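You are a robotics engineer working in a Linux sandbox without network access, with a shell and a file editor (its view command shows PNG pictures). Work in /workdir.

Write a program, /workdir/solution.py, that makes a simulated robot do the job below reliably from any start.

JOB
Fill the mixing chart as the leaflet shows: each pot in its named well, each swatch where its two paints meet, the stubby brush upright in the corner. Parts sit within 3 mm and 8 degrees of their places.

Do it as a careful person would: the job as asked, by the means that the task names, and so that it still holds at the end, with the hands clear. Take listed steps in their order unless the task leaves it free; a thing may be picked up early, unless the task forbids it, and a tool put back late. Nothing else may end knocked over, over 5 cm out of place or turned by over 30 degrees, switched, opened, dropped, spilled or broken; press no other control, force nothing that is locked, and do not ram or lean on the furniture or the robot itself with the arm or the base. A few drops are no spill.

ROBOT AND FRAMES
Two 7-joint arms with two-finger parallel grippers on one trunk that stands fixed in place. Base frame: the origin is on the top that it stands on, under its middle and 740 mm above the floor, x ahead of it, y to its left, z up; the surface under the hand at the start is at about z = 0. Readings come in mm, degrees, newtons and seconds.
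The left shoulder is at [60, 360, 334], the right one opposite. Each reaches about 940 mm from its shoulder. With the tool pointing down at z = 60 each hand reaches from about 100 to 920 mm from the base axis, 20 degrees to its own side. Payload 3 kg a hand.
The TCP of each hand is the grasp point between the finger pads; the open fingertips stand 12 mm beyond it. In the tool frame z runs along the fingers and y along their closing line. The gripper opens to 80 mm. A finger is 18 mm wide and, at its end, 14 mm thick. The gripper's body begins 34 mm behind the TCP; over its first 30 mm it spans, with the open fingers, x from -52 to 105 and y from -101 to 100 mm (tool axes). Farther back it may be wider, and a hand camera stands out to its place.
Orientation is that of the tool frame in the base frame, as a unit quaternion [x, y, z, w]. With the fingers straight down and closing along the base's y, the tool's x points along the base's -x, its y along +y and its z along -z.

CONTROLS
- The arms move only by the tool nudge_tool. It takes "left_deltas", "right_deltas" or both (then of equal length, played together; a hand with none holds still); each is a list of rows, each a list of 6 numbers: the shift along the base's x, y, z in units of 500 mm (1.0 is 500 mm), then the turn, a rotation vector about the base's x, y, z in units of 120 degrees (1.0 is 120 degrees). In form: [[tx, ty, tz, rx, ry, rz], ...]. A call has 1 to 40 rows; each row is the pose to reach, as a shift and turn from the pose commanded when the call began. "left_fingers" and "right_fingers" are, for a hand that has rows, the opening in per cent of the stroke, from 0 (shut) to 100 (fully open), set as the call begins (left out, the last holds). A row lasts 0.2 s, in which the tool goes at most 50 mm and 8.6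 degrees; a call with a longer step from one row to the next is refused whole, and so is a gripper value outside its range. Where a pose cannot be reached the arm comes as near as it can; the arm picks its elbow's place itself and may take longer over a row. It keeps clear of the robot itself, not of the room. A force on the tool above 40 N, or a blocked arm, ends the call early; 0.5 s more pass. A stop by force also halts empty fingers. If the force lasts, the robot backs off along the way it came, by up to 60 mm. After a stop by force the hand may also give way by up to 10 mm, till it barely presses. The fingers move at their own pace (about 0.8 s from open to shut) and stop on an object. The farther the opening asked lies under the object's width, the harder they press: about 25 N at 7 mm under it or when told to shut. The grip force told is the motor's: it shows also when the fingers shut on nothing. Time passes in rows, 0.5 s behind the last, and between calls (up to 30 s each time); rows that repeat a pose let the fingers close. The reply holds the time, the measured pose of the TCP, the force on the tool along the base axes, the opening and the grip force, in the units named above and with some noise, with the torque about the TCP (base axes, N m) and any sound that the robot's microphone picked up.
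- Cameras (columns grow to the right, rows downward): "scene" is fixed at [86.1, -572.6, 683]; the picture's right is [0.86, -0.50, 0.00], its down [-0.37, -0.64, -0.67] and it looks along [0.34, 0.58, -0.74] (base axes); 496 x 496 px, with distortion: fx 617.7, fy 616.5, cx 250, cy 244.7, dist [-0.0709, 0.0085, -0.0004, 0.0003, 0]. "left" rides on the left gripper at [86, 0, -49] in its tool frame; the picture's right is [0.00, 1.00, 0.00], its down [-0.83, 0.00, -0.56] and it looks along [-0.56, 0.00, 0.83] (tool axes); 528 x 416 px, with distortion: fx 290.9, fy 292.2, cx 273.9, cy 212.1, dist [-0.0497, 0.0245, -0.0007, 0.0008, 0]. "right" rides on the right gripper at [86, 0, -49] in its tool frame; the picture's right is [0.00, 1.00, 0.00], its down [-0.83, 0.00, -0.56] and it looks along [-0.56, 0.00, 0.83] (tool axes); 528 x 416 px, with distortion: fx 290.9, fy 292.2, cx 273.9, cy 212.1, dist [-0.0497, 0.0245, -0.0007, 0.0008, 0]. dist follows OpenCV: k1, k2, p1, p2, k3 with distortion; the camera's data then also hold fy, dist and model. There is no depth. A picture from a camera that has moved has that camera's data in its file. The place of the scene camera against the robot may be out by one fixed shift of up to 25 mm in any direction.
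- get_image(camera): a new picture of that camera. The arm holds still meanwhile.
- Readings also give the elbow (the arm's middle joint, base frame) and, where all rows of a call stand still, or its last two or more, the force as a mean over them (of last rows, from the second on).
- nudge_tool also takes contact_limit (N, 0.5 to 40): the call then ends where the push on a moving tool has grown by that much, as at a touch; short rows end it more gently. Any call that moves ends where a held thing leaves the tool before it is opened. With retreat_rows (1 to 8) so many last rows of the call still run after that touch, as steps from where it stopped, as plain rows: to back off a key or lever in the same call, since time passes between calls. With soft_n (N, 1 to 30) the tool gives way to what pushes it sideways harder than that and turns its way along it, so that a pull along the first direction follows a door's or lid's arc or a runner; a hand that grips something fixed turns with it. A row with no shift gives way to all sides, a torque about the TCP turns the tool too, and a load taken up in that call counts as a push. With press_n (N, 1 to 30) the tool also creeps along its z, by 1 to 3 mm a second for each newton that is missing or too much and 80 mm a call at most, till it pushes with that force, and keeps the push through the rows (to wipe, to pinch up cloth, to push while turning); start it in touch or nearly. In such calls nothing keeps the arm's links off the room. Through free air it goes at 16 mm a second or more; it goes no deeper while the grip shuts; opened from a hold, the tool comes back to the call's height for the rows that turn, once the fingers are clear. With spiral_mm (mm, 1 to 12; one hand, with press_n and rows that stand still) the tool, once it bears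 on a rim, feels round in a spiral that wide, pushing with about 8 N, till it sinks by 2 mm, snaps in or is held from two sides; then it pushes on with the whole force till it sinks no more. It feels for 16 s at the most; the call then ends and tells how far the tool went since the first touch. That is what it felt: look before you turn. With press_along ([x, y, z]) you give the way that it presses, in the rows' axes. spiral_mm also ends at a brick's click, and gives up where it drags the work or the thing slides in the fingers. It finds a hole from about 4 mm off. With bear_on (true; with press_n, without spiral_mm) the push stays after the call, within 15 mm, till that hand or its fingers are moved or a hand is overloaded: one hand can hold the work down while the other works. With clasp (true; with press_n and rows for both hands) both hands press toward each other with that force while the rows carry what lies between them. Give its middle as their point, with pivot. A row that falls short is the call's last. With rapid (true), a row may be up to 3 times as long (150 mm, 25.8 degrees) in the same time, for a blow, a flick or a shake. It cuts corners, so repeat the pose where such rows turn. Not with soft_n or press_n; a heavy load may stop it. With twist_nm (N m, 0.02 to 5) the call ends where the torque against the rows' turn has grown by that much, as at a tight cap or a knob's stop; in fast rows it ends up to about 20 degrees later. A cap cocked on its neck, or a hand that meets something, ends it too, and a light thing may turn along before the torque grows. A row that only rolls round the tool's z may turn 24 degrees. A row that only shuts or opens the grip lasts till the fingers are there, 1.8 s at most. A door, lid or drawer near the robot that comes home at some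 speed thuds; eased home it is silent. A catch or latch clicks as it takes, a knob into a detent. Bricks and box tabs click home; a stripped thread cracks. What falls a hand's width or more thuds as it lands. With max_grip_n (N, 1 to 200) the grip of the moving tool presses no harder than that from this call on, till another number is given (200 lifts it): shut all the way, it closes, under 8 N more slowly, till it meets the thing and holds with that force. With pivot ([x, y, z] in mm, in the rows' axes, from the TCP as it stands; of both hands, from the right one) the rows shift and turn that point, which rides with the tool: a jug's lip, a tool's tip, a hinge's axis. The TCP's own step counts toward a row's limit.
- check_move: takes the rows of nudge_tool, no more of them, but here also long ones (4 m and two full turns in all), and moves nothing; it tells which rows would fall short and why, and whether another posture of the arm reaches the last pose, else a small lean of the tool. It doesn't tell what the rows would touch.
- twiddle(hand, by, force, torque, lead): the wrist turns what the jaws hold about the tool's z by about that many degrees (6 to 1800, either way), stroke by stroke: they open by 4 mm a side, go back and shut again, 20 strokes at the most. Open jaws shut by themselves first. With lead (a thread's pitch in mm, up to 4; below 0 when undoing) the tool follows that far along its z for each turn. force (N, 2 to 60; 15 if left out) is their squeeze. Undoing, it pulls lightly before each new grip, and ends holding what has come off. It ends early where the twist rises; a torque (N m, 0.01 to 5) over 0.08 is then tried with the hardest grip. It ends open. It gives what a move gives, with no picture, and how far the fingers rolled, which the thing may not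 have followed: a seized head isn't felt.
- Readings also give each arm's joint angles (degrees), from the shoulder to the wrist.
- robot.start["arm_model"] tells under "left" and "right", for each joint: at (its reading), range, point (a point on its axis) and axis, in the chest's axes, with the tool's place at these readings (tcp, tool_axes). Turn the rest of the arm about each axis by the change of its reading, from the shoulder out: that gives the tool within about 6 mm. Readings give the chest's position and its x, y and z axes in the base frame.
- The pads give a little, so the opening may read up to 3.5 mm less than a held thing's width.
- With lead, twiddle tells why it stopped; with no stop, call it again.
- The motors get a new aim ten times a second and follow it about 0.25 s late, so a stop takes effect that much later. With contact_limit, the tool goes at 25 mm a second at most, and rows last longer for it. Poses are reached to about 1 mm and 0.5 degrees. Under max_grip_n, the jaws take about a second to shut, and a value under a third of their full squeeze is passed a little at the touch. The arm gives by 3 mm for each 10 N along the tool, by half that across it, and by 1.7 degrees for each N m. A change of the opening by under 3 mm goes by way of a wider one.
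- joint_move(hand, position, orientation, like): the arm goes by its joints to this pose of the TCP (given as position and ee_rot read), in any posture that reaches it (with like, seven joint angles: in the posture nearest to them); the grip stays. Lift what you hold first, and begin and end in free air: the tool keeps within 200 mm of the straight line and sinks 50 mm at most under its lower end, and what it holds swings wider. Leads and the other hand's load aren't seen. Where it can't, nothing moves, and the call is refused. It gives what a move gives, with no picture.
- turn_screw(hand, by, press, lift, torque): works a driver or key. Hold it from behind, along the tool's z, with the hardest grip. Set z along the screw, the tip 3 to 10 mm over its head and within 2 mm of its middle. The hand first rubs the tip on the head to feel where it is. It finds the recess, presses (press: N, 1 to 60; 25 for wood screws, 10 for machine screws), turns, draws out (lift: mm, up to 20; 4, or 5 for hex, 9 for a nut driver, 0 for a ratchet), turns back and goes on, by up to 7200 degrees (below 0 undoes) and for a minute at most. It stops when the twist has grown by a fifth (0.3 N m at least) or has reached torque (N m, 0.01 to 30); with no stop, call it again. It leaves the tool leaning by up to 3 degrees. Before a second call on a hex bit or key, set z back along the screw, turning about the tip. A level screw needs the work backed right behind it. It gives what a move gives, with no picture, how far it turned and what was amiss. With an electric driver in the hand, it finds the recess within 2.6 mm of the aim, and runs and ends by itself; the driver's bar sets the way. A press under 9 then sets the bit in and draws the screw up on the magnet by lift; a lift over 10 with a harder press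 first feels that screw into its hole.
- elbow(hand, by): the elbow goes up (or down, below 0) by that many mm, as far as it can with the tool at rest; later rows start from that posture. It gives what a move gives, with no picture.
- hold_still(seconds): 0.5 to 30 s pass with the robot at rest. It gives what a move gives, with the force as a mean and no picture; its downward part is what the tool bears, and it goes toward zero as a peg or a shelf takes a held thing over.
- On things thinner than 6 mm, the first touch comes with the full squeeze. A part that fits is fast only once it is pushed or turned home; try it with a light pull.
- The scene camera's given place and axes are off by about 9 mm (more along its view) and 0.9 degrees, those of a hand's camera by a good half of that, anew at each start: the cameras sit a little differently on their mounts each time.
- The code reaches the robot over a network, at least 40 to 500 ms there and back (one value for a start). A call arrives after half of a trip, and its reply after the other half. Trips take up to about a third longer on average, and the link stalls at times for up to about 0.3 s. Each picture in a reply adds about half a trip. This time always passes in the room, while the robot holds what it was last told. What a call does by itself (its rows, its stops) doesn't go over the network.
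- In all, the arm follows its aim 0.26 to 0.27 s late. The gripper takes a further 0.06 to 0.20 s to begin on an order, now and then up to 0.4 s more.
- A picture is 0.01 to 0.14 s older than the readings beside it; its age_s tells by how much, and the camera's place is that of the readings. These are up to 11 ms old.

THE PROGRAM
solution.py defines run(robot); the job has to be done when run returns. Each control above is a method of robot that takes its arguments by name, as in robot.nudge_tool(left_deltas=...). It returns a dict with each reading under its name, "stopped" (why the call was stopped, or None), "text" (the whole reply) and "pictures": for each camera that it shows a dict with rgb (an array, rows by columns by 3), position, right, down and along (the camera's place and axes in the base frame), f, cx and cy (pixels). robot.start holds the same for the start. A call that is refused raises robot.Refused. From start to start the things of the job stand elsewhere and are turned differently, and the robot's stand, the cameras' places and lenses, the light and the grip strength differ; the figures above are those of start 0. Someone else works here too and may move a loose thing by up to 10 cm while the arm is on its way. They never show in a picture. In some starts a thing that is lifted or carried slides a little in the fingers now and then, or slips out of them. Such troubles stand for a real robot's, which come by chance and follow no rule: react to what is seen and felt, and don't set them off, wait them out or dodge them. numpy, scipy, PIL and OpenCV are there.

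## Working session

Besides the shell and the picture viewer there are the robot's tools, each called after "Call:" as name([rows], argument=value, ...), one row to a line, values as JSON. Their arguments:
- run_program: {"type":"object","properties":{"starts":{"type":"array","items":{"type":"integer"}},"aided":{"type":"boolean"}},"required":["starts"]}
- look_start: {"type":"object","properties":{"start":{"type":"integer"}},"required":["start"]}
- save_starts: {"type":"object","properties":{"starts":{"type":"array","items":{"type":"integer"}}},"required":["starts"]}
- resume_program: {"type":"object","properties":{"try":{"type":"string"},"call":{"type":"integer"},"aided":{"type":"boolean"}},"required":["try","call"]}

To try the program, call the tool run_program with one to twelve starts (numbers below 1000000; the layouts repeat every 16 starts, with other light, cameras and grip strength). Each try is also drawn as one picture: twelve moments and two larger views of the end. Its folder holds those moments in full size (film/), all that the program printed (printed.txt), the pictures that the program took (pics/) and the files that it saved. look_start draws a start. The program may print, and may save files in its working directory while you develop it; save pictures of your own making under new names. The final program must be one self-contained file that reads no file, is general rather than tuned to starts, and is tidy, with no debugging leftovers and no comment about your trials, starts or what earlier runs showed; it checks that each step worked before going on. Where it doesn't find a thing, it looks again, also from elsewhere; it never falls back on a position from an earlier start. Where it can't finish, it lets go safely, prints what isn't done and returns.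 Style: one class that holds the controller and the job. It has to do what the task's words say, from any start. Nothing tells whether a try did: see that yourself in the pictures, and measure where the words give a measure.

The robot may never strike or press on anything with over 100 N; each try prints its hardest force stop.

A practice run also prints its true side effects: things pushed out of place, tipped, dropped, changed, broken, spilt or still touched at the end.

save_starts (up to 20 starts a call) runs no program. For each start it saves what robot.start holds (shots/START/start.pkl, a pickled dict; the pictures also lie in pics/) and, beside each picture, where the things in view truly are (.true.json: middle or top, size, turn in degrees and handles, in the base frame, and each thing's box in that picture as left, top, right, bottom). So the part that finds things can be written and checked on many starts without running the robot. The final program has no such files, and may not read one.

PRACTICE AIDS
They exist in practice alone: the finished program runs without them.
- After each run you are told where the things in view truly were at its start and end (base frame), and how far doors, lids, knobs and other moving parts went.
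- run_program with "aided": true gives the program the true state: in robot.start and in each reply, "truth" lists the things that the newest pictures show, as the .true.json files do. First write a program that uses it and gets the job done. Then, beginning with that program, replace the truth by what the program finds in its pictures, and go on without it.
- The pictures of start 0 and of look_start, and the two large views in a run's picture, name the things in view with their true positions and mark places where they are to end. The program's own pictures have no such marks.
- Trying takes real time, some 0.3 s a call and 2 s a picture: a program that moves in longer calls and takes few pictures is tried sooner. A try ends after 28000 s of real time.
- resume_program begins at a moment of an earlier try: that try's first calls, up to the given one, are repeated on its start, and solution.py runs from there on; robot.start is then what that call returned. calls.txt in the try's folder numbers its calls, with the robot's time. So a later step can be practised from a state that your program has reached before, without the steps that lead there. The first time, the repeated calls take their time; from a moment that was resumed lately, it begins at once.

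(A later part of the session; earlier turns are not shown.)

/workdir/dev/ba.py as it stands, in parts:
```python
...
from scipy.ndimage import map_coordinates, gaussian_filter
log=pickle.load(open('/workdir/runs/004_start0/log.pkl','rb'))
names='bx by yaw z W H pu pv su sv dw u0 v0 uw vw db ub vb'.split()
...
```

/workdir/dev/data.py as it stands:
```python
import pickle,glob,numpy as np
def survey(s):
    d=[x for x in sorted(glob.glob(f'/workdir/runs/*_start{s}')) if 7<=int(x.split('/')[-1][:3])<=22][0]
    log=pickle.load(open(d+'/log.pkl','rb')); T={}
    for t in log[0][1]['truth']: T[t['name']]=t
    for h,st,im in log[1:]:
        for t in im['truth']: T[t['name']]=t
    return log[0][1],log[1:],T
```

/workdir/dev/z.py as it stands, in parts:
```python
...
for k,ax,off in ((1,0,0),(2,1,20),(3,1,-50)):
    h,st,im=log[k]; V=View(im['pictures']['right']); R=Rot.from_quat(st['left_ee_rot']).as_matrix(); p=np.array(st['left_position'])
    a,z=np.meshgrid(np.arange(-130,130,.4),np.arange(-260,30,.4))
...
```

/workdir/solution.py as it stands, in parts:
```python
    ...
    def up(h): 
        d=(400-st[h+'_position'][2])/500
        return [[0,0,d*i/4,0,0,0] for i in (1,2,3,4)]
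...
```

View /workdir/pics/m.png

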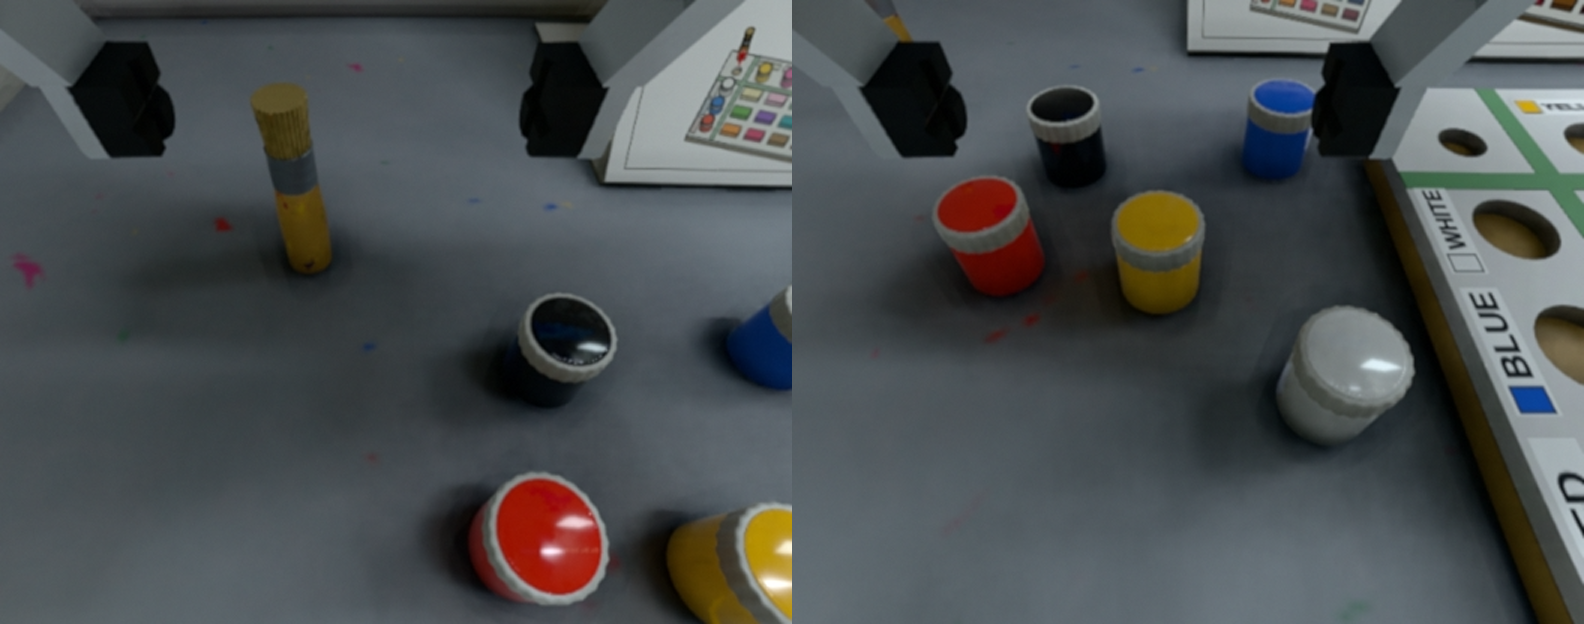

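```bash
mkdir -p /workdir/src; cd /workdir/src; cat > a_head.py <<'EOF'
"""Fills the paint mixing chart with two arms, guided by the cameras on the hands.

Lengths are in mm and angles in degrees. A frame is a 4 x 4 pose, in the base frame unless its name says otherwise.
"""
from itertools import product
from types import SimpleNamespace as Record

import cv2
import numpy as np
from numpy.linalg import inv, norm
from scipy.optimize import linear_sum_assignment
from scipy.sparse.csgraph import dijkstra
from scipy.spatial.transform import Rotation

HANDS = {"left": 1, "right": -1}
UP = np.array([0.0, 0.0, 1.0])

# The chart's frame lies in the middle of its top, with x to the reader's right and y away from the reader.
BOARD = np.array([320.0, 228.0, 23.0])
DEPTH, PLAY = 8.0, 1.15
COLUMNS, ROWS, CORNER = (-62, 0, 62, 124), (18, -32, -82), (-125, 70)
LEAFLET, LEAN = (420.0, 297.0), 27.0

# A part's frame lies in its middle, with z up. Round parts are drawn by rings (height, radius).
SIZE = {"swatch": np.array([44.0, 22.0, 20.0]), "pot": np.array([30.0, 30.0, 35.0]),
        "brush": np.array([20.0, 20.0, 80.0])}
RINGS = {"pot": ((0, 14.5), (27, 14.8), (35, 15.0)), "brush": ((0, 9.5), (45, 10.0), (60, 9.5), (80, 10.0))}
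FOOT = 4.5
GRIP_HEIGHT = {"swatch": 21.5, "pot": 26.0, "brush": 53.0}

# The leaflet's steps: kind, place on the chart, and colour in linear light against the table's.
PARTS = {
    "yellow pot": ("pot", (COLUMNS[0], CORNER[1]), (1, 1, 1)),
    "magenta pot": ("pot", (COLUMNS[1], CORNER[1]), (1, 1, 1)),
    "green pot": ("pot", (COLUMNS[2], CORNER[1]), (1, 1, 1)),
    "black pot": ("pot", (COLUMNS[3], CORNER[1]), (1, 1, 1)),
    "white pot": ("pot", (CORNER[0], ROWS[0]), (1, 1, 1)),
    "blue pot": ("pot", (CORNER[0], ROWS[1]), (1, 1, 1)),
    "red pot": ("pot", (CORNER[0], ROWS[2]), (1, 1, 1)),
    "cream swatch": ("swatch", (COLUMNS[0], ROWS[0]), (1, 1, 1)),
    "pale pink swatch": ("swatch", (COLUMNS[1], ROWS[0]), (1, 1, 1)),
    "mint swatch": ("swatch", (COLUMNS[2], ROWS[0]), (1, 1, 1)),
    "grey swatch": ("swatch", (COLUMNS[3], ROWS[0]), (1, 1, 1)),
    "leaf green swatch": ("swatch", (COLUMNS[0], ROWS[1]), (1, 1, 1)),
    "violet swatch": ("swatch", (COLUMNS[1], ROWS[1]), (1, 1, 1)),
    "teal swatch": ("swatch", (COLUMNS[2], ROWS[1]), (1, 1, 1)),
    "navy swatch": ("swatch", (COLUMNS[3], ROWS[1]), (1, 1, 1)),
    "orange swatch": ("swatch", (COLUMNS[0], ROWS[2]), (1, 1, 1)),
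    "crimson swatch": ("swatch", (COLUMNS[1], ROWS[2]), (1, 1, 1)),
    "brown swatch": ("swatch", (COLUMNS[2], ROWS[2]), (1, 1, 1)),
    "maroon swatch": ("swatch", (COLUMNS[3], ROWS[2]), (1, 1, 1)),
    "brush": ("brush", CORNER, (1, 1, 1)),
}


def pose(place=(0, 0, 0), yaw=0, pitch=0, roll=0):
    """Frames from places and angles; arrays give a stack of them."""
    angles = np.stack(np.broadcast_arrays(yaw, pitch, roll), -1)
    frame = np.tile(np.eye(4), np.broadcast_shapes(np.shape(place)[:-1], angles.shape[:-1]) + (1, 1))
    frame[..., :3, :3] = Rotation.from_euler("ZYX", angles, degrees=True).as_matrix()
    frame[..., :3, 3] = place
    return frame


def apply(frame, points):
    return np.asarray(points, float) @ np.swapaxes(frame[..., :3, :3], -1, -2) + frame[..., None, :3, 3]


def moved(frame, step):
    """The frame shifted by step[:3] and turned about its own origin by the rotation vector step[3:]."""
    result = frame.copy()
    result[:3, :3] = Rotation.from_rotvec(step[3:], degrees=True).as_matrix() @ frame[:3, :3]
    result[:3, 3] += step[:3]
    return result


def between(start, end):
    """The step that moves one frame into the other."""
    turn = Rotation.from_matrix(end[..., :3, :3] @ np.swapaxes(start[..., :3, :3], -1, -2))
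    return np.concatenate([end[..., :3, 3] - start[..., :3, 3], turn.as_rotvec(degrees=True)], -1)


def raised(frame, height):
    return pose(UP * height) @ frame


def unit(vectors):
    return vectors / (norm(vectors, axis=-1, keepdims=True) + 1e-12)


def grid(*axes):
    return np.stack(np.meshgrid(*axes, indexing="ij"), -1).reshape(-1, len(axes)).astype(float)


def span(reach, step):
    return np.arange(-reach, reach + step / 2, step)


def solid(frame, size, radius=0.0, pad=0.0):
    """A box whose upright edges are rounded by radius, to be kept clear of by pad."""
    return Record(frame=frame, half=np.asarray(size, float) / 2, radius=radius, pad=pad)


def block(low, high, **shape):
    return solid(pose(np.add(low, high) / 2), np.subtract(high, low), **shape)


EOF
cat > c_vision.py <<'EOF'
    # ---- Pictures and edge models ----

    @staticmethod
    def draw_shapes():
        """Edge samples of each shape: point, tangent and the normals of the two faces that meet there."""
        axes = np.eye(3)

        def rectangle(middle, size, gap, face=None):
            rows = []
            for i, side in product((0, 1), (-1, 1)):
                count = round(size[1 - i] / gap)
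                for share in (np.arange(count) + 0.5) / count - 0.5:
                    point = middle + axes[i] * side * size[i] / 2 + axes[1 - i] * share * size[1 - i]
                    rows.append((point, axes[1 - i], axes[i] * side, axes[i] * side if face is None else face))
            return rows

        def circle(middle, radius, gap, face=None):
            turns = np.linspace(0, 2 * np.pi, round(2 * np.pi * radius / gap), endpoint=False)
            outs = np.c_[np.cos(turns), np.sin(turns), 0 * turns]
            return [(middle + radius * out, np.cross(UP, out), out, out if face is None else face) for out in outs]

        size = SIZE["swatch"]
        shapes = {"swatch": [], "pot": [], "brush": [], "board": rectangle(0 * UP, BOARD, 12)}
        for height, face in ((0, -UP), (FOOT, None), (size[2], UP)):
            shapes["swatch"] += rectangle(UP * (height - size[2] / 2), size, 3.6, face)
        for x, y, z in product((-1, 1), (-1, 1), (-0.5, -0.1, 0.3, 0.7)):
            shapes["swatch"].append((size / 2 * (x, y, z), UP, axes[0] * x, axes[1] * y))
        for kind, rings in RINGS.items():
            for height, radius in rings:
                face = {0: -UP, SIZE[kind][2]: UP}.get(height)
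                shapes[kind] += circle(UP * (height - SIZE[kind][2] / 2), radius, 3.2, face)
        for kind, place, _ in PARTS.values():
            middle, hole = np.array([*place, 0.0]), SIZE[kind] + PLAY
            shapes["board"] += circle(middle, hole[0] / 2, 5) if kind in RINGS else rectangle(middle, hole, 6)
        shapes["leaflet"] = rectangle(np.array([0, LEAFLET[1] / 2, 0]), LEAFLET, 8)
        shapes = {kind: np.array(rows).transpose(1, 0, 2) for kind, rows in shapes.items()}
        shapes["board"][2:] = shapes["leaflet"][2:] = UP
        return shapes

    def outline(self, kind, frames, eye):
        """For a stack of frames: the shape's edge points, their tangents, and which of them face the eye."""
        points, tangents, one, other = self.shapes[kind]
        eyes = apply(inv(frames), [eye])
        sight = unit(eyes - points)
        facing = np.maximum((sight * one).sum(-1), (sight * other).sum(-1)) > 0.1
        points, tangents = (np.broadcast_to(a, sight.shape) for a in (points, tangents))
        if kind in RINGS:
            heights, sides = grid(np.arange(2, SIZE[kind][2], 3.2), (-1, 1)).T
            radii, away = np.interp(heights, *np.transpose(RINGS[kind])), norm(eyes[..., :2], axis=-1)
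            turns = np.arctan2(eyes[..., 1], eyes[..., 0]) + sides * np.arccos(np.minimum(radii / away, 1))
            limb = np.stack([radii * np.cos(turns), radii * np.sin(turns),
                             0 * turns + heights - SIZE[kind][2] / 2], -1)
            points, tangents = np.hstack([points, limb]), np.hstack([tangents, 0 * limb + UP])
            facing = np.hstack([facing, away > radii + 0.2 * abs(eyes[..., 2])])
        return apply(frames, points), tangents @ frames[:, :3, :3].transpose(0, 2, 1), facing

    def develop(self, hand, picture):
        """A picture as a view: undistorted, in linear light, with the camera's frame and the fingers before it."""
        lens = np.array([[picture["f"], 0, picture["cx"] - 0.5], [0, picture["fy"], picture["cy"] - 0.5], [0, 0, 1]])
        light = (picture["rgb"].astype(np.float32) / 255) ** 2.2
        maps = cv2.initUndistortRectifyMap(lens, np.array(picture["dist"]), None, lens, light.shape[1::-1], cv2.CV_32F)
        light = cv2.GaussianBlur(cv2.remap(light, *maps, cv2.INTER_CUBIC, borderMode=cv2.BORDER_REPLICATE), (0, 0), 0.6)
        mount = pose(picture["position"])
        mount[:3, :3] = Rotation.from_matrix(np.c_[picture["right"], picture["down"], picture["along"]]).as_matrix()
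        tool, width = self.tool(hand), self.state[hand + "_width"]
        fingers = [solid(tool @ pose((0, side * (width / 2 + out), z)), size) for side in (-1, 1)
                   for out, z, size in ((7, 1, (20, 15, 24)), (16, -22, (24, 26, 26)))]
        return Record(hand=hand, light=np.maximum(light, 0), lens=lens, mount=mount, frame=mount @ self.fix[hand],
                      fingers=fingers, dark=0.05 * float(np.median(light)), fields={})

    @staticmethod
    def project(view, points):
        rays = (points - view.frame[:3, 3]) @ view.frame[:3, :3] @ view.lens.T
        return rays[..., :2] / np.maximum(rays[..., 2:], 1.0)

    @staticmethod
    def sample(image, pixels):
        pixels = pixels.astype(np.float32)
        return cv2.remap(image, pixels[..., 0], pixels[..., 1], cv2.INTER_LINEAR)

    def visible(self, view, points, solids):
        """Which points lie within the picture with none of the solids or fingers in the line of sight."""
        pixels = self.project(view, points)
        shown = ((pixels > 5) & (pixels < np.subtract(view.light.shape[1::-1], 6))).all(-1)
        for body in solids + view.fingers:
            eye = (view.frame[:3, 3] - body.frame[:3, 3]) @ body.frame[:3, :3]
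            rays = (points - view.frame[:3, 3]) @ body.frame[:3, :3] + 1e-9
            near, far = (-body.half - eye) / rays, (body.half - eye) / rays
            enter, leave = np.minimum(near, far).max(-1), np.maximum(near, far).min(-1)
            shown &= (enter > leave) | (enter > 0.998) | (leave < 0)
        return shown

    def trace(self, view, kind, frames, solids):
        """The shape's edges in the picture: points, pixels, normals there, and which of them can be seen."""
        points, tangents, facing = self.outline(kind, frames, view.frame[:3, 3])
        pixels = self.project(view, points)
        normals = unit((self.project(view, points + 0.1 * tangents) - pixels) @ [[0, 1], [-1, 0]])
        return points, pixels, normals, facing & self.visible(view, points, solids)

    @staticmethod
    def edge_field(view, scale):
        """Edge directions as complex numbers of double angle, near 1 in size at any clear edge."""
        if scale not in view.fields:
            image = cv2.GaussianBlur(np.log(view.light + view.dark), (0, 0), 0.6 * scale)
            slope = (np.gradient(image, axis=1) + 1j * np.gradient(image, axis=0)) * scale
            field = (slope ** 2).sum(-1) / ((abs(slope) ** 2).sum(-1) + 0.08 ** 2)
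            view.fields[scale] = np.dstack([field.real, field.imag]).astype(np.float32)
        return view.fields[scale]

    def support(self, kind, frames, views, solids, shifts=np.zeros((1, 3)), grain=1.0):
        """How well the views bear out each frame at each shift (0 to 1), and how many edge samples each one shows."""
        total, count = np.zeros((len(frames), len(shifts))), np.zeros((len(frames), 1))
        for view in views:
            _, pixels, normals, shown = self.trace(view, kind, frames, solids)
            middle = frames[:, :3, 3].mean(0)
            offsets = self.project(view, middle + shifts) - self.project(view, middle)
            scale = grain * view.lens[0, 0] / norm(middle - view.frame[:3, 3])
            field = self.edge_field(view, max(1, round(scale)))
            doubled = np.stack([normals[..., 0] ** 2 - normals[..., 1] ** 2, 2 * normals.prod(-1)], -1)
            for i in np.flatnonzero(shown.any(1)):
                found = self.sample(field, offsets[:, None] + pixels[i, shown[i]])
                total[i] += found.reshape(len(shifts), -1) @ doubled[i, shown[i]].ravel()
            count[:, 0] += shown.sum(1)
        return total / (count + 5), count

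    def search(self, kind, frames, views, solids, shifts, grain=1.0):
        """The best supported of all the frames at all the shifts, and its support."""
        scores, _ = self.support(kind, frames, views, solids, shifts, grain)
        i, j = np.unravel_index(scores.argmax(), scores.shape)
        return pose(shifts[j]) @ frames[i], scores[i, j]

    def match_edges(self, view, kind, frame, solids, reach):
        """Per edge sample: its point, pixels of offset per mm it moves, the offset to the edge seen, and a weight."""
        points, pixels, normals, shown = (a[0] for a in self.trace(view, kind, frame[None], solids))
        if not shown.any():
            return np.zeros((0, 3)), np.zeros((0, 3)), np.zeros(0), np.zeros(0)
        points, pixels, normals = points[shown], pixels[shown], normals[shown]
        reach = max(1.5, round(reach * view.lens[0, 0] / norm(frame[:3, 3] - view.frame[:3, 3])))
        steps = span(reach + 1, 0.5)
        light = self.sample(view.light, pixels[:, None] + steps[:, None] * normals[:, None])
        slope = norm((light[:, 2:] - light[:, :-2]) / (light.mean(1, keepdims=True) + view.dark), axis=-1)
        before, here, after = slope[:, :-2], slope[:, 1:-1], slope[:, 2:]
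        peaks = (here >= before) & (here > after)
        merit = peaks * here / (here + 0.3) * np.exp(-(steps[2:-2] / reach) ** 2)
        offsets = steps[2:-2] + 0.25 * (before - after) / np.minimum(before - 2 * here + after, -1e-9)
        best = np.arange(len(points)), merit.argmax(1)
        rates = np.c_[normals, -(normals * pixels).sum(1)] @ view.lens @ view.frame[:3, :3].T
        rates /= ((points - view.frame[:3, 3]) @ view.frame[:3, 2])[:, None]
        return points, rates, (peaks * offsets)[best], (peaks * here ** 2 / (here ** 2 + 0.1 ** 2))[best]

    @staticmethod
    def lever(points, rates, origin):
        """Pixels of offset for each part of a step about the origin."""
        return np.c_[rates, np.radians(np.cross(points - origin, rates))]

    @staticmethod
    def solve(rates, offsets, weights, prior, drift, width):
        """A robust least-squares step, drawn back by the prior toward where the fit began."""
        step = np.zeros(len(prior))
        for _ in range(4):
            weighted = rates.T * weights / (1 + ((offsets - rates @ step) / width) ** 2)
            step = np.linalg.solve(weighted @ rates + prior, weighted @ offsets - prior @ drift)
        return step

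    def fit(self, kind, start, views, solids, spread=(9, 9, 0.01, 0.01, 0.01, 20), axes=np.eye(3)):
        """Fits a shape to the edges seen; spread says how free it is along and about the axes."""
        turn = np.kron(np.eye(2), axes)
        prior, frame = turn @ np.diag(np.power(spread, -2.0)) @ turn.T, start
        for reach in (3, 2, 1.5, 1, 0.7, 0.7):
            matches = [self.match_edges(view, kind, frame, solids, reach) for view in views]
            points, rates, offsets, weights = (np.concatenate(a) for a in zip(*matches))
            rates = self.lever(points, rates, frame[:3, 3])
            frame = moved(frame, self.solve(rates, offsets, weights, prior, between(start, frame), 0.7 * reach))
        return frame, self.support(kind, frame[None], views, solids)[0].item()

    def calibrate(self, views):
        """Fits the board and the error of each camera's mount together, from views of the board."""
        start, spread = self.board, np.r_[30, 30, 3, 0.01, 0.01, 10, np.tile([8, 8, 8, 1, 1, 1], 2)]
        for reach in (6, 5, 4, 3, 2, 1.5, 1, 1):
            rows = []
            for view in views:
                points, rates, offsets, weights = self.match_edges(view, "board", self.board, [], reach)
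                camera = -self.lever(points, rates, view.frame[:3, 3]) @ np.kron(np.eye(2), view.mount[:3, :3])
                board = self.lever(points, rates, self.board[:3, 3])
                rows.append((np.hstack([board] + [camera * (hand == view.hand) for hand in HANDS]), offsets, weights))
            drift = np.concatenate([between(start, self.board)] + [between(pose(), self.fix[hand]) for hand in HANDS])
            step = self.solve(*(np.concatenate(a) for a in zip(*rows)), np.diag(spread ** -2.0), drift, 0.5 * reach)
            self.board = moved(self.board, step[:6])
            for hand, part in zip(HANDS, step[6:].reshape(2, 6)):
                self.fix[hand] = moved(self.fix[hand], part)
            for view in views:
                view.frame = view.mount @ self.fix[view.hand]
        return min(self.support("board", self.board[None], [view], [])[0].item() for view in views)

EOF
cat > b_init.py <<'EOF'
class MixingChart:
    """Sees the table, plans the arms' moves and fills the chart in the leaflet's order."""

    def __init__(self, robot):
        self.robot = robot
        self.state = dict(robot.start)
        self.shapes = self.draw_shapes()
        self.fix = {hand: pose() for hand in HANDS}

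    def tool(self, hand):
        frame = pose(self.state[hand + "_position"])
        frame[:3, :3] = Rotation.from_quat(self.state[hand + "_ee_rot"]).as_matrix()
        return frame

EOF
cat > /workdir/dev/vt.py <<'EOF'
import sys,glob,pickle,time; sys.path.insert(0,'/workdir/dev')
exec(''.join(open(f).read() for f in sorted(glob.glob('/workdir/src/[a-y]_*.py'))))
np.set_printoptions(precision=2,suppress=True,linewidth=170)
def mk(J,h,r,im):
    J.state.update(r); return J.develop(h,im['pictures'][h])
def yaw_of(T): return np.degrees(np.arctan2(T[1,0],T[0,0]))
def overlay(J,view,items,scale=2,crop=None,solids=[]):
    I=(np.clip(view.light/np.percentile(view.light,99),0,1)**(1/2.2)*255).astype(np.uint8)[:,:,::-1]
    I=cv2.resize(I,None,fx=scale,fy=scale,interpolation=cv2.INTER_CUBIC)
    for kind,T in items:
        _,px,n,sh=J.trace(view,kind,T[None],solids)
        for p in px[0][sh[0]]: cv2.circle(I,tuple(np.round(((p+.5)*scale-.5)*16).astype(int)),16,(0,255,255),-1,cv2.LINE_AA,4)
    if crop:
        c=(J.project(view,items[0][1][:3,3])*scale).astype(int); I=cv2.getRectSubPix(I,(crop,crop),tuple(map(float,c)))
    return I[::-1,::-1].copy()
def sheet(ims,cols,out='/workdir/pics/m.png'):
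    ims=list(ims)
    while len(ims)%cols: ims.append(0*ims[0])
    cv2.imwrite(out,np.vstack([np.hstack(ims[i:i+cols]) for i in range(0,len(ims),cols)]))
EOF
cat > /tmp/t1.py <<'EOF'
exec(open('/workdir/dev/vt.py').read())
from data import survey
for s in range(16):
    st,log,T=survey(s); J=MixingChart(Record(start=st)); V=[mk(J,*e) for e in log]
    t=time.time()
    B,sc=J.search('board',pose((350,50,23),span(20,2)-90),[V[5]],[],grid(span(120,4),span(220,4),0),grain=3)
    t1=time.time()-t
    B,q=J.fit('board',B,[V[5]],[],(30,30,10,1,1,10))
    J.board=pose((B[0,3],B[1,3],23),yaw_of(B))
    q2=J.calibrate([V[i] for i in (5,7,8,9,13,14,15,16)])
    print(s,'%.2f %.2f %.2f'%(sc,q,q2),B[:3,3],J.board[:3,3],round(yaw_of(J.board),2),[between(pose(),J.fix[h]) for h in HANDS],'%.1f %.1f'%(t1,time.time()-t))
EOF
python3 /tmp/t1.py
```

```text
0 0.79 0.97 0.97 [352.96 171.58  23.76] [351.36 169.33  22.05] -89.98 [array([-8.25, -0.75,  2.06, -0.19,  0.06, -0.07]), array([-0.62, -2.22,  1.26, -0.04, -0.2 , -0.03])] 5.1 5.5
1 0.88 0.97 0.06 [353.8  169.09  26.2 ] [351.74 170.4   22.41] -90.11 [array([-0.61, -6.71, -2.18, -1.03,  0.09,  0.51]), array([-0.21, -4.06,  3.91,  0.  ,  0.23,  0.68])] 3.8 4.3
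2 0.93 0.97 0.97 [352.8   74.43  20.79] [350.87  70.65  22.92] -90.04 [array([ 1.07,  0.78, -5.38,  0.11, -0.33,  0.38]), array([-2.24,  1.02, -2.33,  0.37, -0.21,  0.14])] 3.3 3.8
3 0.86 0.97 0.33 [306.71  67.4   20.36] [301.04  70.28  22.8 ] -90.34 [array([ 1.52, -5.44, -2.2 , -1.64,  0.1 ,  0.95]), array([ 2.85, -6.11, -3.68, -0.11, -0.04,  0.46])] 3.0 3.5
4 0.85 0.96 0.96 [345.94 170.21  18.51] [350.55 170.19  23.12] -90.22 [array([-3.61, -2.71, -8.52,  0.08, -0.2 ,  0.9 ]), array([-2.63,  1.67, -3.01, -0.29,  0.36,  0.74])] 2.9 3.3
5 0.87 0.97 0.97 [350.59 115.56  19.8 ] [351.73 120.05  22.43] -89.88 [array([ 2.96,  0.91, -2.26,  0.17,  0.1 , -0.38]), array([-0.34,  4.62, -1.08,  0.38,  0.74, -0.51])] 4.0 4.6
6 0.95 0.97 0.97 [347.2   69.43  21.23] [350.23  69.15  23.02] -90.36 [array([-0.45,  6.78, -4.37,  0.07,  0.28,  0.41]), array([-0.91,  0.45, -1.33, -0.4 ,  0.07,  0.18])] 3.1 3.6
7 0.83 0.97 0.97 [349.45 165.4   24.25] [351.41 169.52  22.77] -89.86 [array([  1.81,   4.22, -11.33,  -0.21,  -0.05,   0.22]), array([ 5.47,  2.54,  1.41, -0.03, -0.16, -0.43])] 4.1 4.6
8 0.91 0.96 0.96 [348.1   21.89  21.49] [349.54  19.61  22.79] -90.29 [array([-0.12, -1.41,  2.74,  0.09,  0.15,  0.83]), array([ 0.25,  2.89, -1.05,  0.16, -0.37,  0.24])] 3.7 4.4
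9 0.78 0.97 0.97 [359.57 173.11  23.22] [350.59 169.49  23.46] -90.21 [array([-4.29, -4.16, -2.92,  0.17,  0.04, -0.03]), array([-0.78, -4.33, -2.46,  0.52, -0.42, -0.32])] 3.6 4.1
10 0.80 0.98 0.97 [344.4  174.67  22.97] [350.44 170.15  22.39] -90.27 [array([-6.29,  3.79, -0.4 ,  0.14, -0.32,  0.42]), array([-1.7 ,  4.9 ,  0.71, -0.08, -0.42,  0.13])] 4.2 4.6
11 0.80 0.96 0.96 [350.83 176.81  13.52] [351.16 169.47  22.69] -90.08 [array([ 0.68, -2.15,  0.42, -0.22,  0.26,  0.32]), array([-4.37,  1.35, -9.94, -0.07, -0.4 ,  0.01])] 4.5 5.4
12 0.89 0.97 0.97 [348.24  68.69  19.41] [351.    70.78  22.52] -89.75 [array([ 0.96, -2.98,  1.35,  0.08,  0.08, -0.28]), array([-0.17, -0.62, -2.74, -0.54,  0.34, -0.13])] 5.9 6.4
13 0.87 0.97 0.97 [350.08 -27.48  21.31] [350.03 -29.64  22.82] -90.03 [array([ 1.34, -2.83,  1.71, -0.06, -0.3 , -0.19]), array([-0.94, -0.13, -1.64, -0.11, -0.17,  0.22])] 3.7 4.1
14 0.81 0.97 0.97 [355.23 173.56  26.56] [350.5  169.83  22.07] -90.2 [array([ 4.82, -5.8 ,  0.73, -0.03, -0.04,  0.65]), array([-0.59, -3.01,  2.92,  0.44, -0.44,  0.3 ])] 3.7 4.2
15 0.91 0.96 0.96 [356.03 120.95  25.93] [351.54 119.55  22.9 ] -90.09 [array([ 0.09, -2.2 ,  3.72, -0.06,  0.04,  0.19]), array([-0.8 , -3.34,  2.24,  0.3 , -0.09,  0.31])] 4.8 5.2
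```

```bash
cd /workdir/src; python3 - <<'EOF'
s=open('c_vision.py').read()
i=s.index('    def calibrate')
s=s[:i]+'''    def spot_board(self, view, near, reach, turn):
        """The board's frame as one view shows it, sought around a guess, or None."""
        frames = near @ pose(yaw=span(turn, 2))
        frame, _ = self.search("board", frames, [view], [], grid(span(reach, 4), span(reach, 4), 0), grain=3)
        for _ in range(3):
            frame, support = self.fit("board", frame, [view], [], (30, 30, 15, 2, 2, 10))
        return frame if support > 0.6 else None

    def calibrate(self, sightings):
        """Finds the board and the error of each camera's mount from (view, board as seen in it) pairs."""
        corners = grid((-1, 1), (-1, 1), 0) * BOARD / 3
        guess = pose(self.board[:3, 3], bearing(self.board[:3, 0]))
        eyes = [(view, apply(inv(view.frame) @ seen, corners)) for view, seen in sightings]

        def unpack(x):
            fixes = {hand: moved(pose(), step) for hand, step in zip(HANDS, x[4:].reshape(2, 6))}
            return guess @ pose(x[:3], x[3]), fixes

        def misfit(x):
            board, fixes = unpack(x)
            gaps = [apply(view.mount @ fixes[view.hand], seen) - apply(board, corners) for view, seen in eyes]
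            return np.r_[np.ravel(gaps), x * np.r_[0, 0, 0.1, 0, np.tile(np.repeat([0.02, 0.2], 3), 2)]]

        self.board, self.fix = unpack(least_squares(misfit, np.zeros(16), loss="soft_l1", f_scale=0.3).x)
        self.dbg = misfit(least_squares(misfit, np.zeros(16), loss="soft_l1", f_scale=0.3).x)[:-16]
        for view, _ in sightings:
            view.frame = view.mount @ self.fix[view.hand]

'''
open('c_vision.py','w').write(s)
s=open('a_head.py').read()
s=s.replace("import linear_sum_assignment","import least_squares, linear_sum_assignment").replace('''def unit(''','''def bearing(vector):
    return np.degrees(np.arctan2(vector[1], vector[0]))


def unit(''')
open('a_head.py','w').write(s)
EOF
cat > /tmp/t1.py <<'EOF'
exec(open('/workdir/dev/vt.py').read())
from data import survey
out={}
for s in range(16):
    st,log,T=survey(s); J=MixingChart(Record(start=st)); V=[mk(J,*e) for e in log]
    t=time.time()
    B=J.spot_board(V[5],pose((350,50,23),-90),130,6)
    J.board=pose((B[0,3],B[1,3],23),yaw_of(B))
    S=[(V[i],J.spot_board(V[i],J.board,28,2)) for i in (5,7,8,9,13,14,15,16)]
    bad=sum(b is None for v,b in S)
    J.calibrate([x for x in S if x[1] is not None])
    print(s,bad,'%.2f %.2f'%(J.dbg.std(),abs(J.dbg).max()),J.board[:3,3],round(yaw_of(J.board),2),[between(pose(),J.fix[h]) for h in HANDS],'%.1f'%(time.time()-t))
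    out[s]=(J.board,J.fix)
pickle.dump(out,open('/workdir/dev/cal.pkl','wb'))
EOF
python3 /tmp/t1.py
```

```text
0 0 0.19 0.49 [351.31 169.36  22.17] -89.96 [array([-7.79, -0.61,  2.05, -0.17,  0.  , -0.09]), array([-0.9 , -2.11,  1.04, -0.02, -0.16, -0.05])] 3.1
1 0 0.11 0.24 [351.69 170.33  22.41] -90.0 [array([-3.7 ,  3.23,  1.52, -0.68, -0.32,  0.33]), array([-0.49, -4.02,  3.95, -0.01,  0.27,  0.59])] 2.4
2 0 0.10 0.23 [350.88  70.68  22.69] -90.01 [array([ 0.91,  0.59, -5.19,  0.09, -0.31,  0.35]), array([-2.18,  0.85, -2.15,  0.35, -0.22,  0.11])] 2.7
3 0 0.17 0.38 [301.48  70.18  22.86] -90.11 [array([ 2.23,  2.55,  1.48, -0.6 ,  0.25, -0.21]), array([ 2.43, -5.87, -3.52, -0.13,  0.04,  0.26])] 2.5
4 0 0.12 0.28 [350.33 170.21  23.26] -90.07 [array([-3.9 , -2.64, -8.74,  0.08, -0.15,  0.76]), array([-2.62,  1.85, -3.18, -0.28,  0.36,  0.6 ])] 2.8
5 0 0.17 0.56 [351.77 120.03  22.3 ] -89.94 [array([ 3.23,  0.88, -2.19,  0.17,  0.05, -0.33]), array([-0.44,  4.51, -0.99,  0.37,  0.75, -0.45])] 2.5
6 1 0.19 0.55 [350.3   69.27  23.56] -90.19 [array([-0.45,  6.46, -4.92,  0.01,  0.32,  0.26]), array([-1.03,  0.97, -1.82, -0.36,  0.11,  0.01])] 2.6
7 0 0.22 0.53 [351.58 169.44  22.09] -89.94 [array([  2.51,   3.69, -10.51,  -0.27,  -0.17,   0.29]), array([ 4.97,  2.08,  2.09, -0.07, -0.09, -0.34])] 2.5
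8 0 0.21 0.65 [349.75  19.73  23.13] -90.12 [array([-0.15, -1.41,  2.57,  0.08,  0.17,  0.66]), array([-0.03,  3.25, -1.39,  0.18, -0.29,  0.09])] 2.4
9 0 0.18 0.47 [350.36 169.58  22.66] -90.06 [array([-4.32, -4.79, -2.29,  0.11,  0.05, -0.17]), array([-0.96, -4.82, -1.65,  0.47, -0.38, -0.45])] 2.6
10 0 0.18 0.68 [350.26 170.19  22.74] -90.15 [array([-6.35,  3.95, -0.8 ,  0.15, -0.31,  0.3 ]), array([-1.68,  5.25,  0.37, -0.05, -0.41,  0.02])] 2.7
11 0 0.23 0.81 [351.28 169.46  22.33] -90.15 [array([ 1.03, -2.31,  0.78, -0.23,  0.21,  0.37]), array([-4.72,  0.82, -9.47, -0.14, -0.34,  0.09])] 2.7
12 0 0.14 0.42 [351.02  70.75  22.9 ] -89.86 [array([ 1.06, -2.64,  1.06,  0.11,  0.05, -0.18]), array([-0.09, -0.34, -3.03, -0.51,  0.32, -0.02])] 2.4
13 0 0.15 0.44 [350.21 -29.63  22.72] -89.98 [array([ 1.31, -2.84,  1.91, -0.06, -0.3 , -0.23]), array([-1.09, -0.36, -1.39, -0.16, -0.15,  0.14])] 2.4
14 0 0.16 0.49 [350.3  169.92  21.69] -90.06 [array([ 4.67, -6.05,  1.08, -0.04,  0.01,  0.52]), array([-0.94, -3.2 ,  3.29,  0.41, -0.37,  0.18])] 2.4
15 0 0.15 0.38 [351.44 119.5   22.55] -90.02 [array([ 0.05, -2.44,  3.99, -0.07,  0.04,  0.14]), array([-0.92, -3.57,  2.52,  0.28, -0.08,  0.26])] 2.6
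```

```bash
cat > /tmp/t2.py <<'EOF'
exec(open('/workdir/dev/vt.py').read())
from data import survey
st,log,T=survey(0); J=MixingChart(Record(start=st)); V=[mk(J,*e) for e in log]
L=pickle.load(open('/workdir/runs/004_start0/log.pkl','rb')); W=[mk(J,*e) for e in L]
J.board=pose((351,170,23),-90)
S=[(v,J.spot_board(v,J.board,28,2)) for v in [V[i] for i in (5,7,8,9,13,14,15,16)]+[W[i] for i in (1,2,3,4,9,10)]]
J.calibrate([x for x in S if x[1] is not None]); print(J.board[:3,3],J.dbg.std())
for v in V+W: v.frame=v.mount@J.fix[v.hand]
pickle.dump((J.board,J.fix),open('/workdir/dev/cal0.pkl','wb'))
ims=[]
for n,kind,vs in [('violet swatch','swatch',[W[13],W[12],W[14]]),('teal swatch','swatch',[W[12],W[14],V[4]]),('black sample pot','pot',[W[16],W[17],W[15]]),('red sample pot','pot',[W[17],W[15],V[10]]),('white sample pot','pot',[W[17],W[15],V[16]]),('b','brush',[W[16],W[15],V[10]])]:
    t=T.get(n,dict(centre=[490,568,40],yaw=0)); F=pose(t['centre'],t['yaw'])
    F,_=J.search(kind,F[None],vs,[],grid(span(20,1),span(20,1),0))
    for k in range(3): F,q=J.fit(kind,F,vs,[],(9,9,9,.01,.01,20))
    print(n,t['centre'],F[:3,3],q)
    ims+=[overlay(J,v,[(kind,F)],int(round(5*norm(F[:3,3]-v.frame[:3,3])/291)),330) for v in vs]
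sheet(ims,6)
EOF
python3 /tmp/t2.py
```

```text
[351.22 169.39  22.74] 0.17199671667883207
violet swatch [273.0, -138.0, 10.0] [ 273.95 -138.75    9.84] 0.8832510754446419
teal swatch [183.0, -58.0, 10.0] [182.74 -57.53   8.81] 0.8457374760066573
black sample pot [428.0, 469.0, 17.0] [428.43 468.45  17.4 ] 0.7257327860584308
red sample pot [368.0, 489.0, 17.0] [368.02 488.74  16.58] 0.8987441883844872
white sample pot [311.0, 374.0, 17.0] [311.12 372.73  17.01] 0.7668788308101356
b [490, 568, 40] [489.34 565.49  41.45] 0.664647491268816
```

View /workdir/pics/m.png

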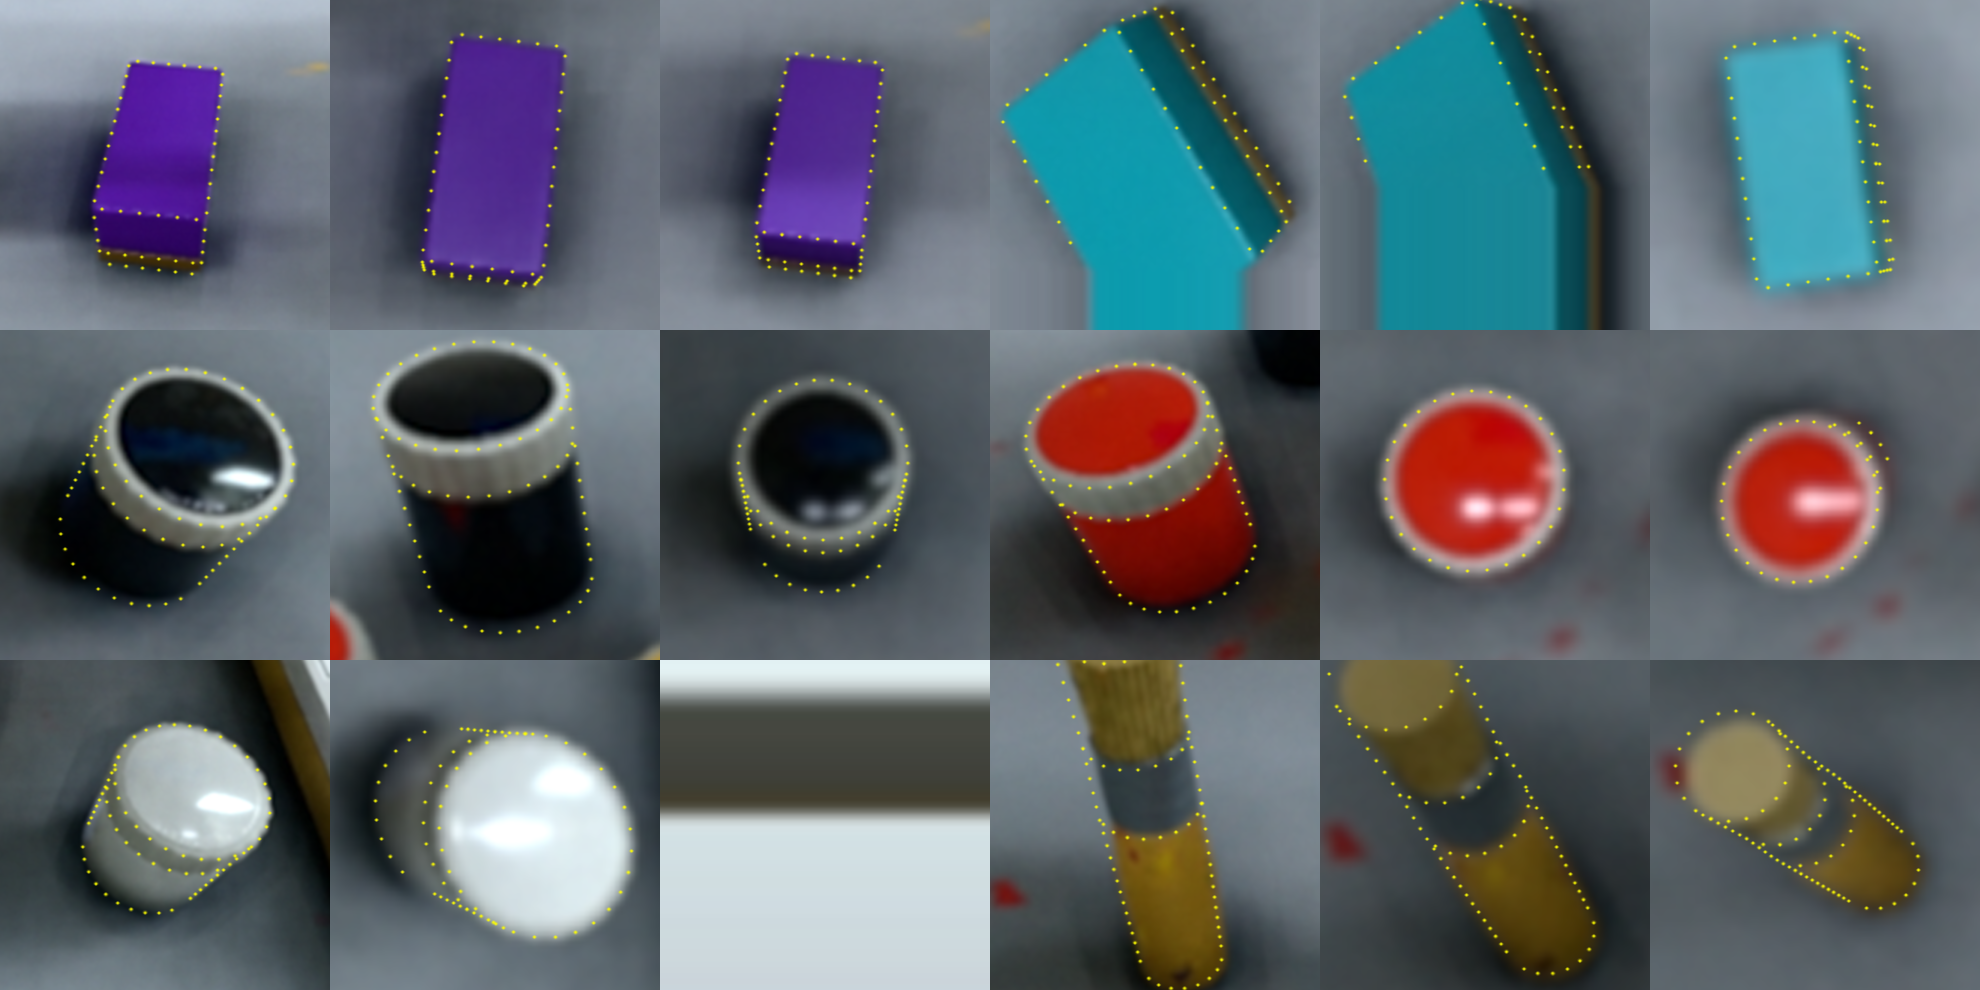

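```bash
cat > /tmp/t3.py <<'EOF'
exec(open('/workdir/dev/vt.py').read())
from data import survey
cal=pickle.load(open('/workdir/dev/cal.pkl','rb'))
C={}
for s in range(16):
    st,log,T=survey(s); J=MixingChart(Record(start=st)); J.board,J.fix=cal[s]; V=[mk(J,*e) for e in log]
    sol=[solid(J.board@pose((0,0,-11.5)),BOARD+4),block((-100,260,0),(140,460,400)),block((-100,-460,0),(140,-260,400)),block((520,J.board[1,3]-260,0),(750,J.board[1,3]+260,100))]
    for n,t in T.items():
        kind='pot' if 'pot' in n else 'swatch' if 'swatch' in n else None
        if not kind: continue
        F=pose(t['centre'],t['yaw']); c=F[:3,3]
        for i,v in enumerate(V):
            if not J.visible(v,c[None]+grid((-25,25),(-25,25),10),sol).all(): continue
            d=v.frame[:3,3]-c
            if d[2]/norm(d)<.7: continue
            if J.support(kind,F[None],[v],sol,grain=2)[0].item()<.35: continue
            G=grid(np.arange(60,680,20),np.arange(-580,581,20)+J.board[1,3],0); G=G[J.visible(v,G,sol)]; G=G[np.argsort(norm(G-c,axis=1))[:100]]
            tab=np.median(J.sample(v.light,J.project(v,G)[None])[0],0)
            P=apply(F,grid(np.linspace(-.3,.3,5),np.linspace(-.25,.25,5),.5)*SIZE[kind])
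            top=np.median(J.sample(v.light,J.project(v,P)[None])[0],0)
            C.setdefault(n,[]).append((s,i,*(top/tab),d[2]/norm(d)))
import matplotlib; matplotlib.use('Agg'); import matplotlib.pyplot as plt
fig,ax=plt.subplots(1,2,figsize=(18,9))
for n,a in C.items():
    a=np.array(a); c=a[:,2:5]; m=np.median(c,0); lo=np.percentile(c,[5,50,95],0)
    print(n.ljust(20),len(a),lo[0],lo[1],lo[2])
    col=np.clip(m/4,0,1)**(1/2.2)
    u=(c[:,0]-c[:,1])/2**.5; w=(c[:,0]+c[:,1]-2*c[:,2])/6**.5
    k=int('pot' in n); ax[k].scatter(u,w,color=col,s=10); ax[k].text(np.median(u),np.median(w),n)
plt.tight_layout(); plt.savefig('/workdir/pics/m.png',dpi=90)
pickle.dump(C,open('/tmp/C.pkl','wb'))
EOF
python3 /tmp/t3.py
```

```text
Traceback (most recent call last):
  File "/tmp/t3.py", line 22, in <module>
    import matplotlib; matplotlib.use('Agg'); import matplotlib.pyplot as plt
    ^^^^^^^^^^^^^^^^^
ModuleNotFoundError: No module named 'matplotlib'
```

```bash
cd /tmp; python3 - <<'EOF'
s=open('/tmp/t3.py').read()
i=s.index('import matplotlib')
s=s[:i]+'''
pickle.dump(C,open('/tmp/C.pkl','wb'))
for n,a in C.items():
    a=np.array(a); c=a[:,2:5]; lo=np.percentile(c,[5,50,95],0)
    d=c-c.min(1,keepdims=True); d=np.percentile(d,[5,50,95],0)
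    print(n.replace(' sample','').ljust(18),str(len(a)).rjust(3),lo[0],lo[1],lo[2],'|',d[0],d[1],d[2])
'''
open('/tmp/t3.py','w').write(s)
EOF
python3 /tmp/t3.py
```

```text
yellow pot          47 [3.59 1.91 0.  ] [4.44 2.37 0.01] [5.1  2.85 0.11] | [3.57 1.88 0.  ] [4.43 2.31 0.  ] [5.09 2.82 0.  ]
green pot           45 [0.   0.84 0.22] [0.01 0.92 0.26] [0.11 1.11 0.33] | [0.   0.76 0.18] [0.   0.89 0.23] [0.   1.11 0.3 ]
black pot           54 [0.01 0.01 0.01] [0.03 0.02 0.02] [0.14 0.19 0.19] | [0. 0. 0.] [0. 0. 0.] [0.02 0.04 0.03]
white pot           56 [3.38 3.27 2.99] [3.94 3.82 3.63] [5.01 4.96 4.89] | [0.03 0.03 0.  ] [0.24 0.16 0.  ] [0.53 0.33 0.  ]
blue pot            68 [0.   0.39 2.34] [0.01 0.48 2.88] [0.19 0.73 3.97] | [0.   0.37 2.3 ] [0.   0.46 2.84] [0.   0.59 3.8 ]
red pot             56 [3.34 0.05 0.  ] [3.83 0.07 0.01] [4.31 0.25 0.2 ] | [3.31 0.03 0.  ] [3.79 0.06 0.  ] [4.28 0.08 0.  ]
cream swatch        60 [3.34 2.67 1.14] [3.72 3.01 1.31] [4.31 3.47 1.48] | [2.1  1.48 0.  ] [2.4 1.7 0. ] [2.86 2.06 0.  ]
pale pink swatch    57 [3.35 1.61 2.11] [3.81 1.8  2.4 ] [4.3  2.   2.65] | [1.71 0.   0.46] [2.04 0.   0.58] [2.36 0.   0.71]
mint swatch         66 [0.96 2.29 1.46] [1.13 2.68 1.73] [1.36 3.03 2.01] | [0.   1.3  0.47] [0.   1.56 0.62] [0.   1.8  0.71]
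grey swatch         72 [0.67 0.72 0.78] [1.04 1.03 1.09] [1.25 1.25 1.34] | [0.   0.   0.04] [0.   0.01 0.07] [0.03 0.05 0.13]
violet swatch       67 [0.59 0.08 1.55] [0.75 0.24 1.73] [0.95 0.44 2.04] | [0.45 0.   1.36] [0.51 0.   1.5 ] [0.58 0.   1.84]
teal swatch         72 [0.   1.05 1.17] [0.04 1.19 1.33] [0.24 1.43 1.59] | [0.   0.95 1.08] [0.   1.14 1.29] [0.   1.33 1.5 ]
navy swatch         43 [0.01 0.08 0.58] [0.05 0.14 0.66] [0.38 0.41 0.84] | [0.   0.04 0.45] [0.   0.07 0.57] [0.   0.09 0.67]
orange swatch       65 [3.17 0.78 0.  ] [3.86 0.85 0.05] [4.32 1.05 0.35] | [2.9 0.6 0. ] [3.8  0.77 0.  ] [4.32 0.86 0.  ]
crimson swatch      30 [2.67 0.01 0.23] [2.97 0.09 0.31] [3.3  0.26 0.5 ] | [2.51 0.   0.19] [2.86 0.   0.23] [3.29 0.   0.25]
magenta pot         56 [3.01 0.06 0.96] [3.64 0.13 1.18] [4.28 0.37 1.42] | [2.76 0.   0.81] [3.51 0.   1.04] [4.21 0.   1.25]
leaf green swatch   60 [0.22 1.3  0.01] [0.29 1.49 0.1 ] [0.48 1.65 0.26] | [0.14 1.19 0.  ] [0.21 1.34 0.  ] [0.26 1.57 0.  ]
brown swatch        14 [1.02 0.37 0.02] [1.09 0.39 0.05] [1.25 0.44 0.1 ] | [0.96 0.32 0.  ] [1.05 0.34 0.  ] [1.19 0.38 0.  ]
maroon swatch        6 [0.47 0.01 0.02] [0.55 0.02 0.05] [0.62 0.15 0.2 ] | [0.45 0.   0.02] [0.51 0.   0.03] [0.54 0.   0.05]
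```

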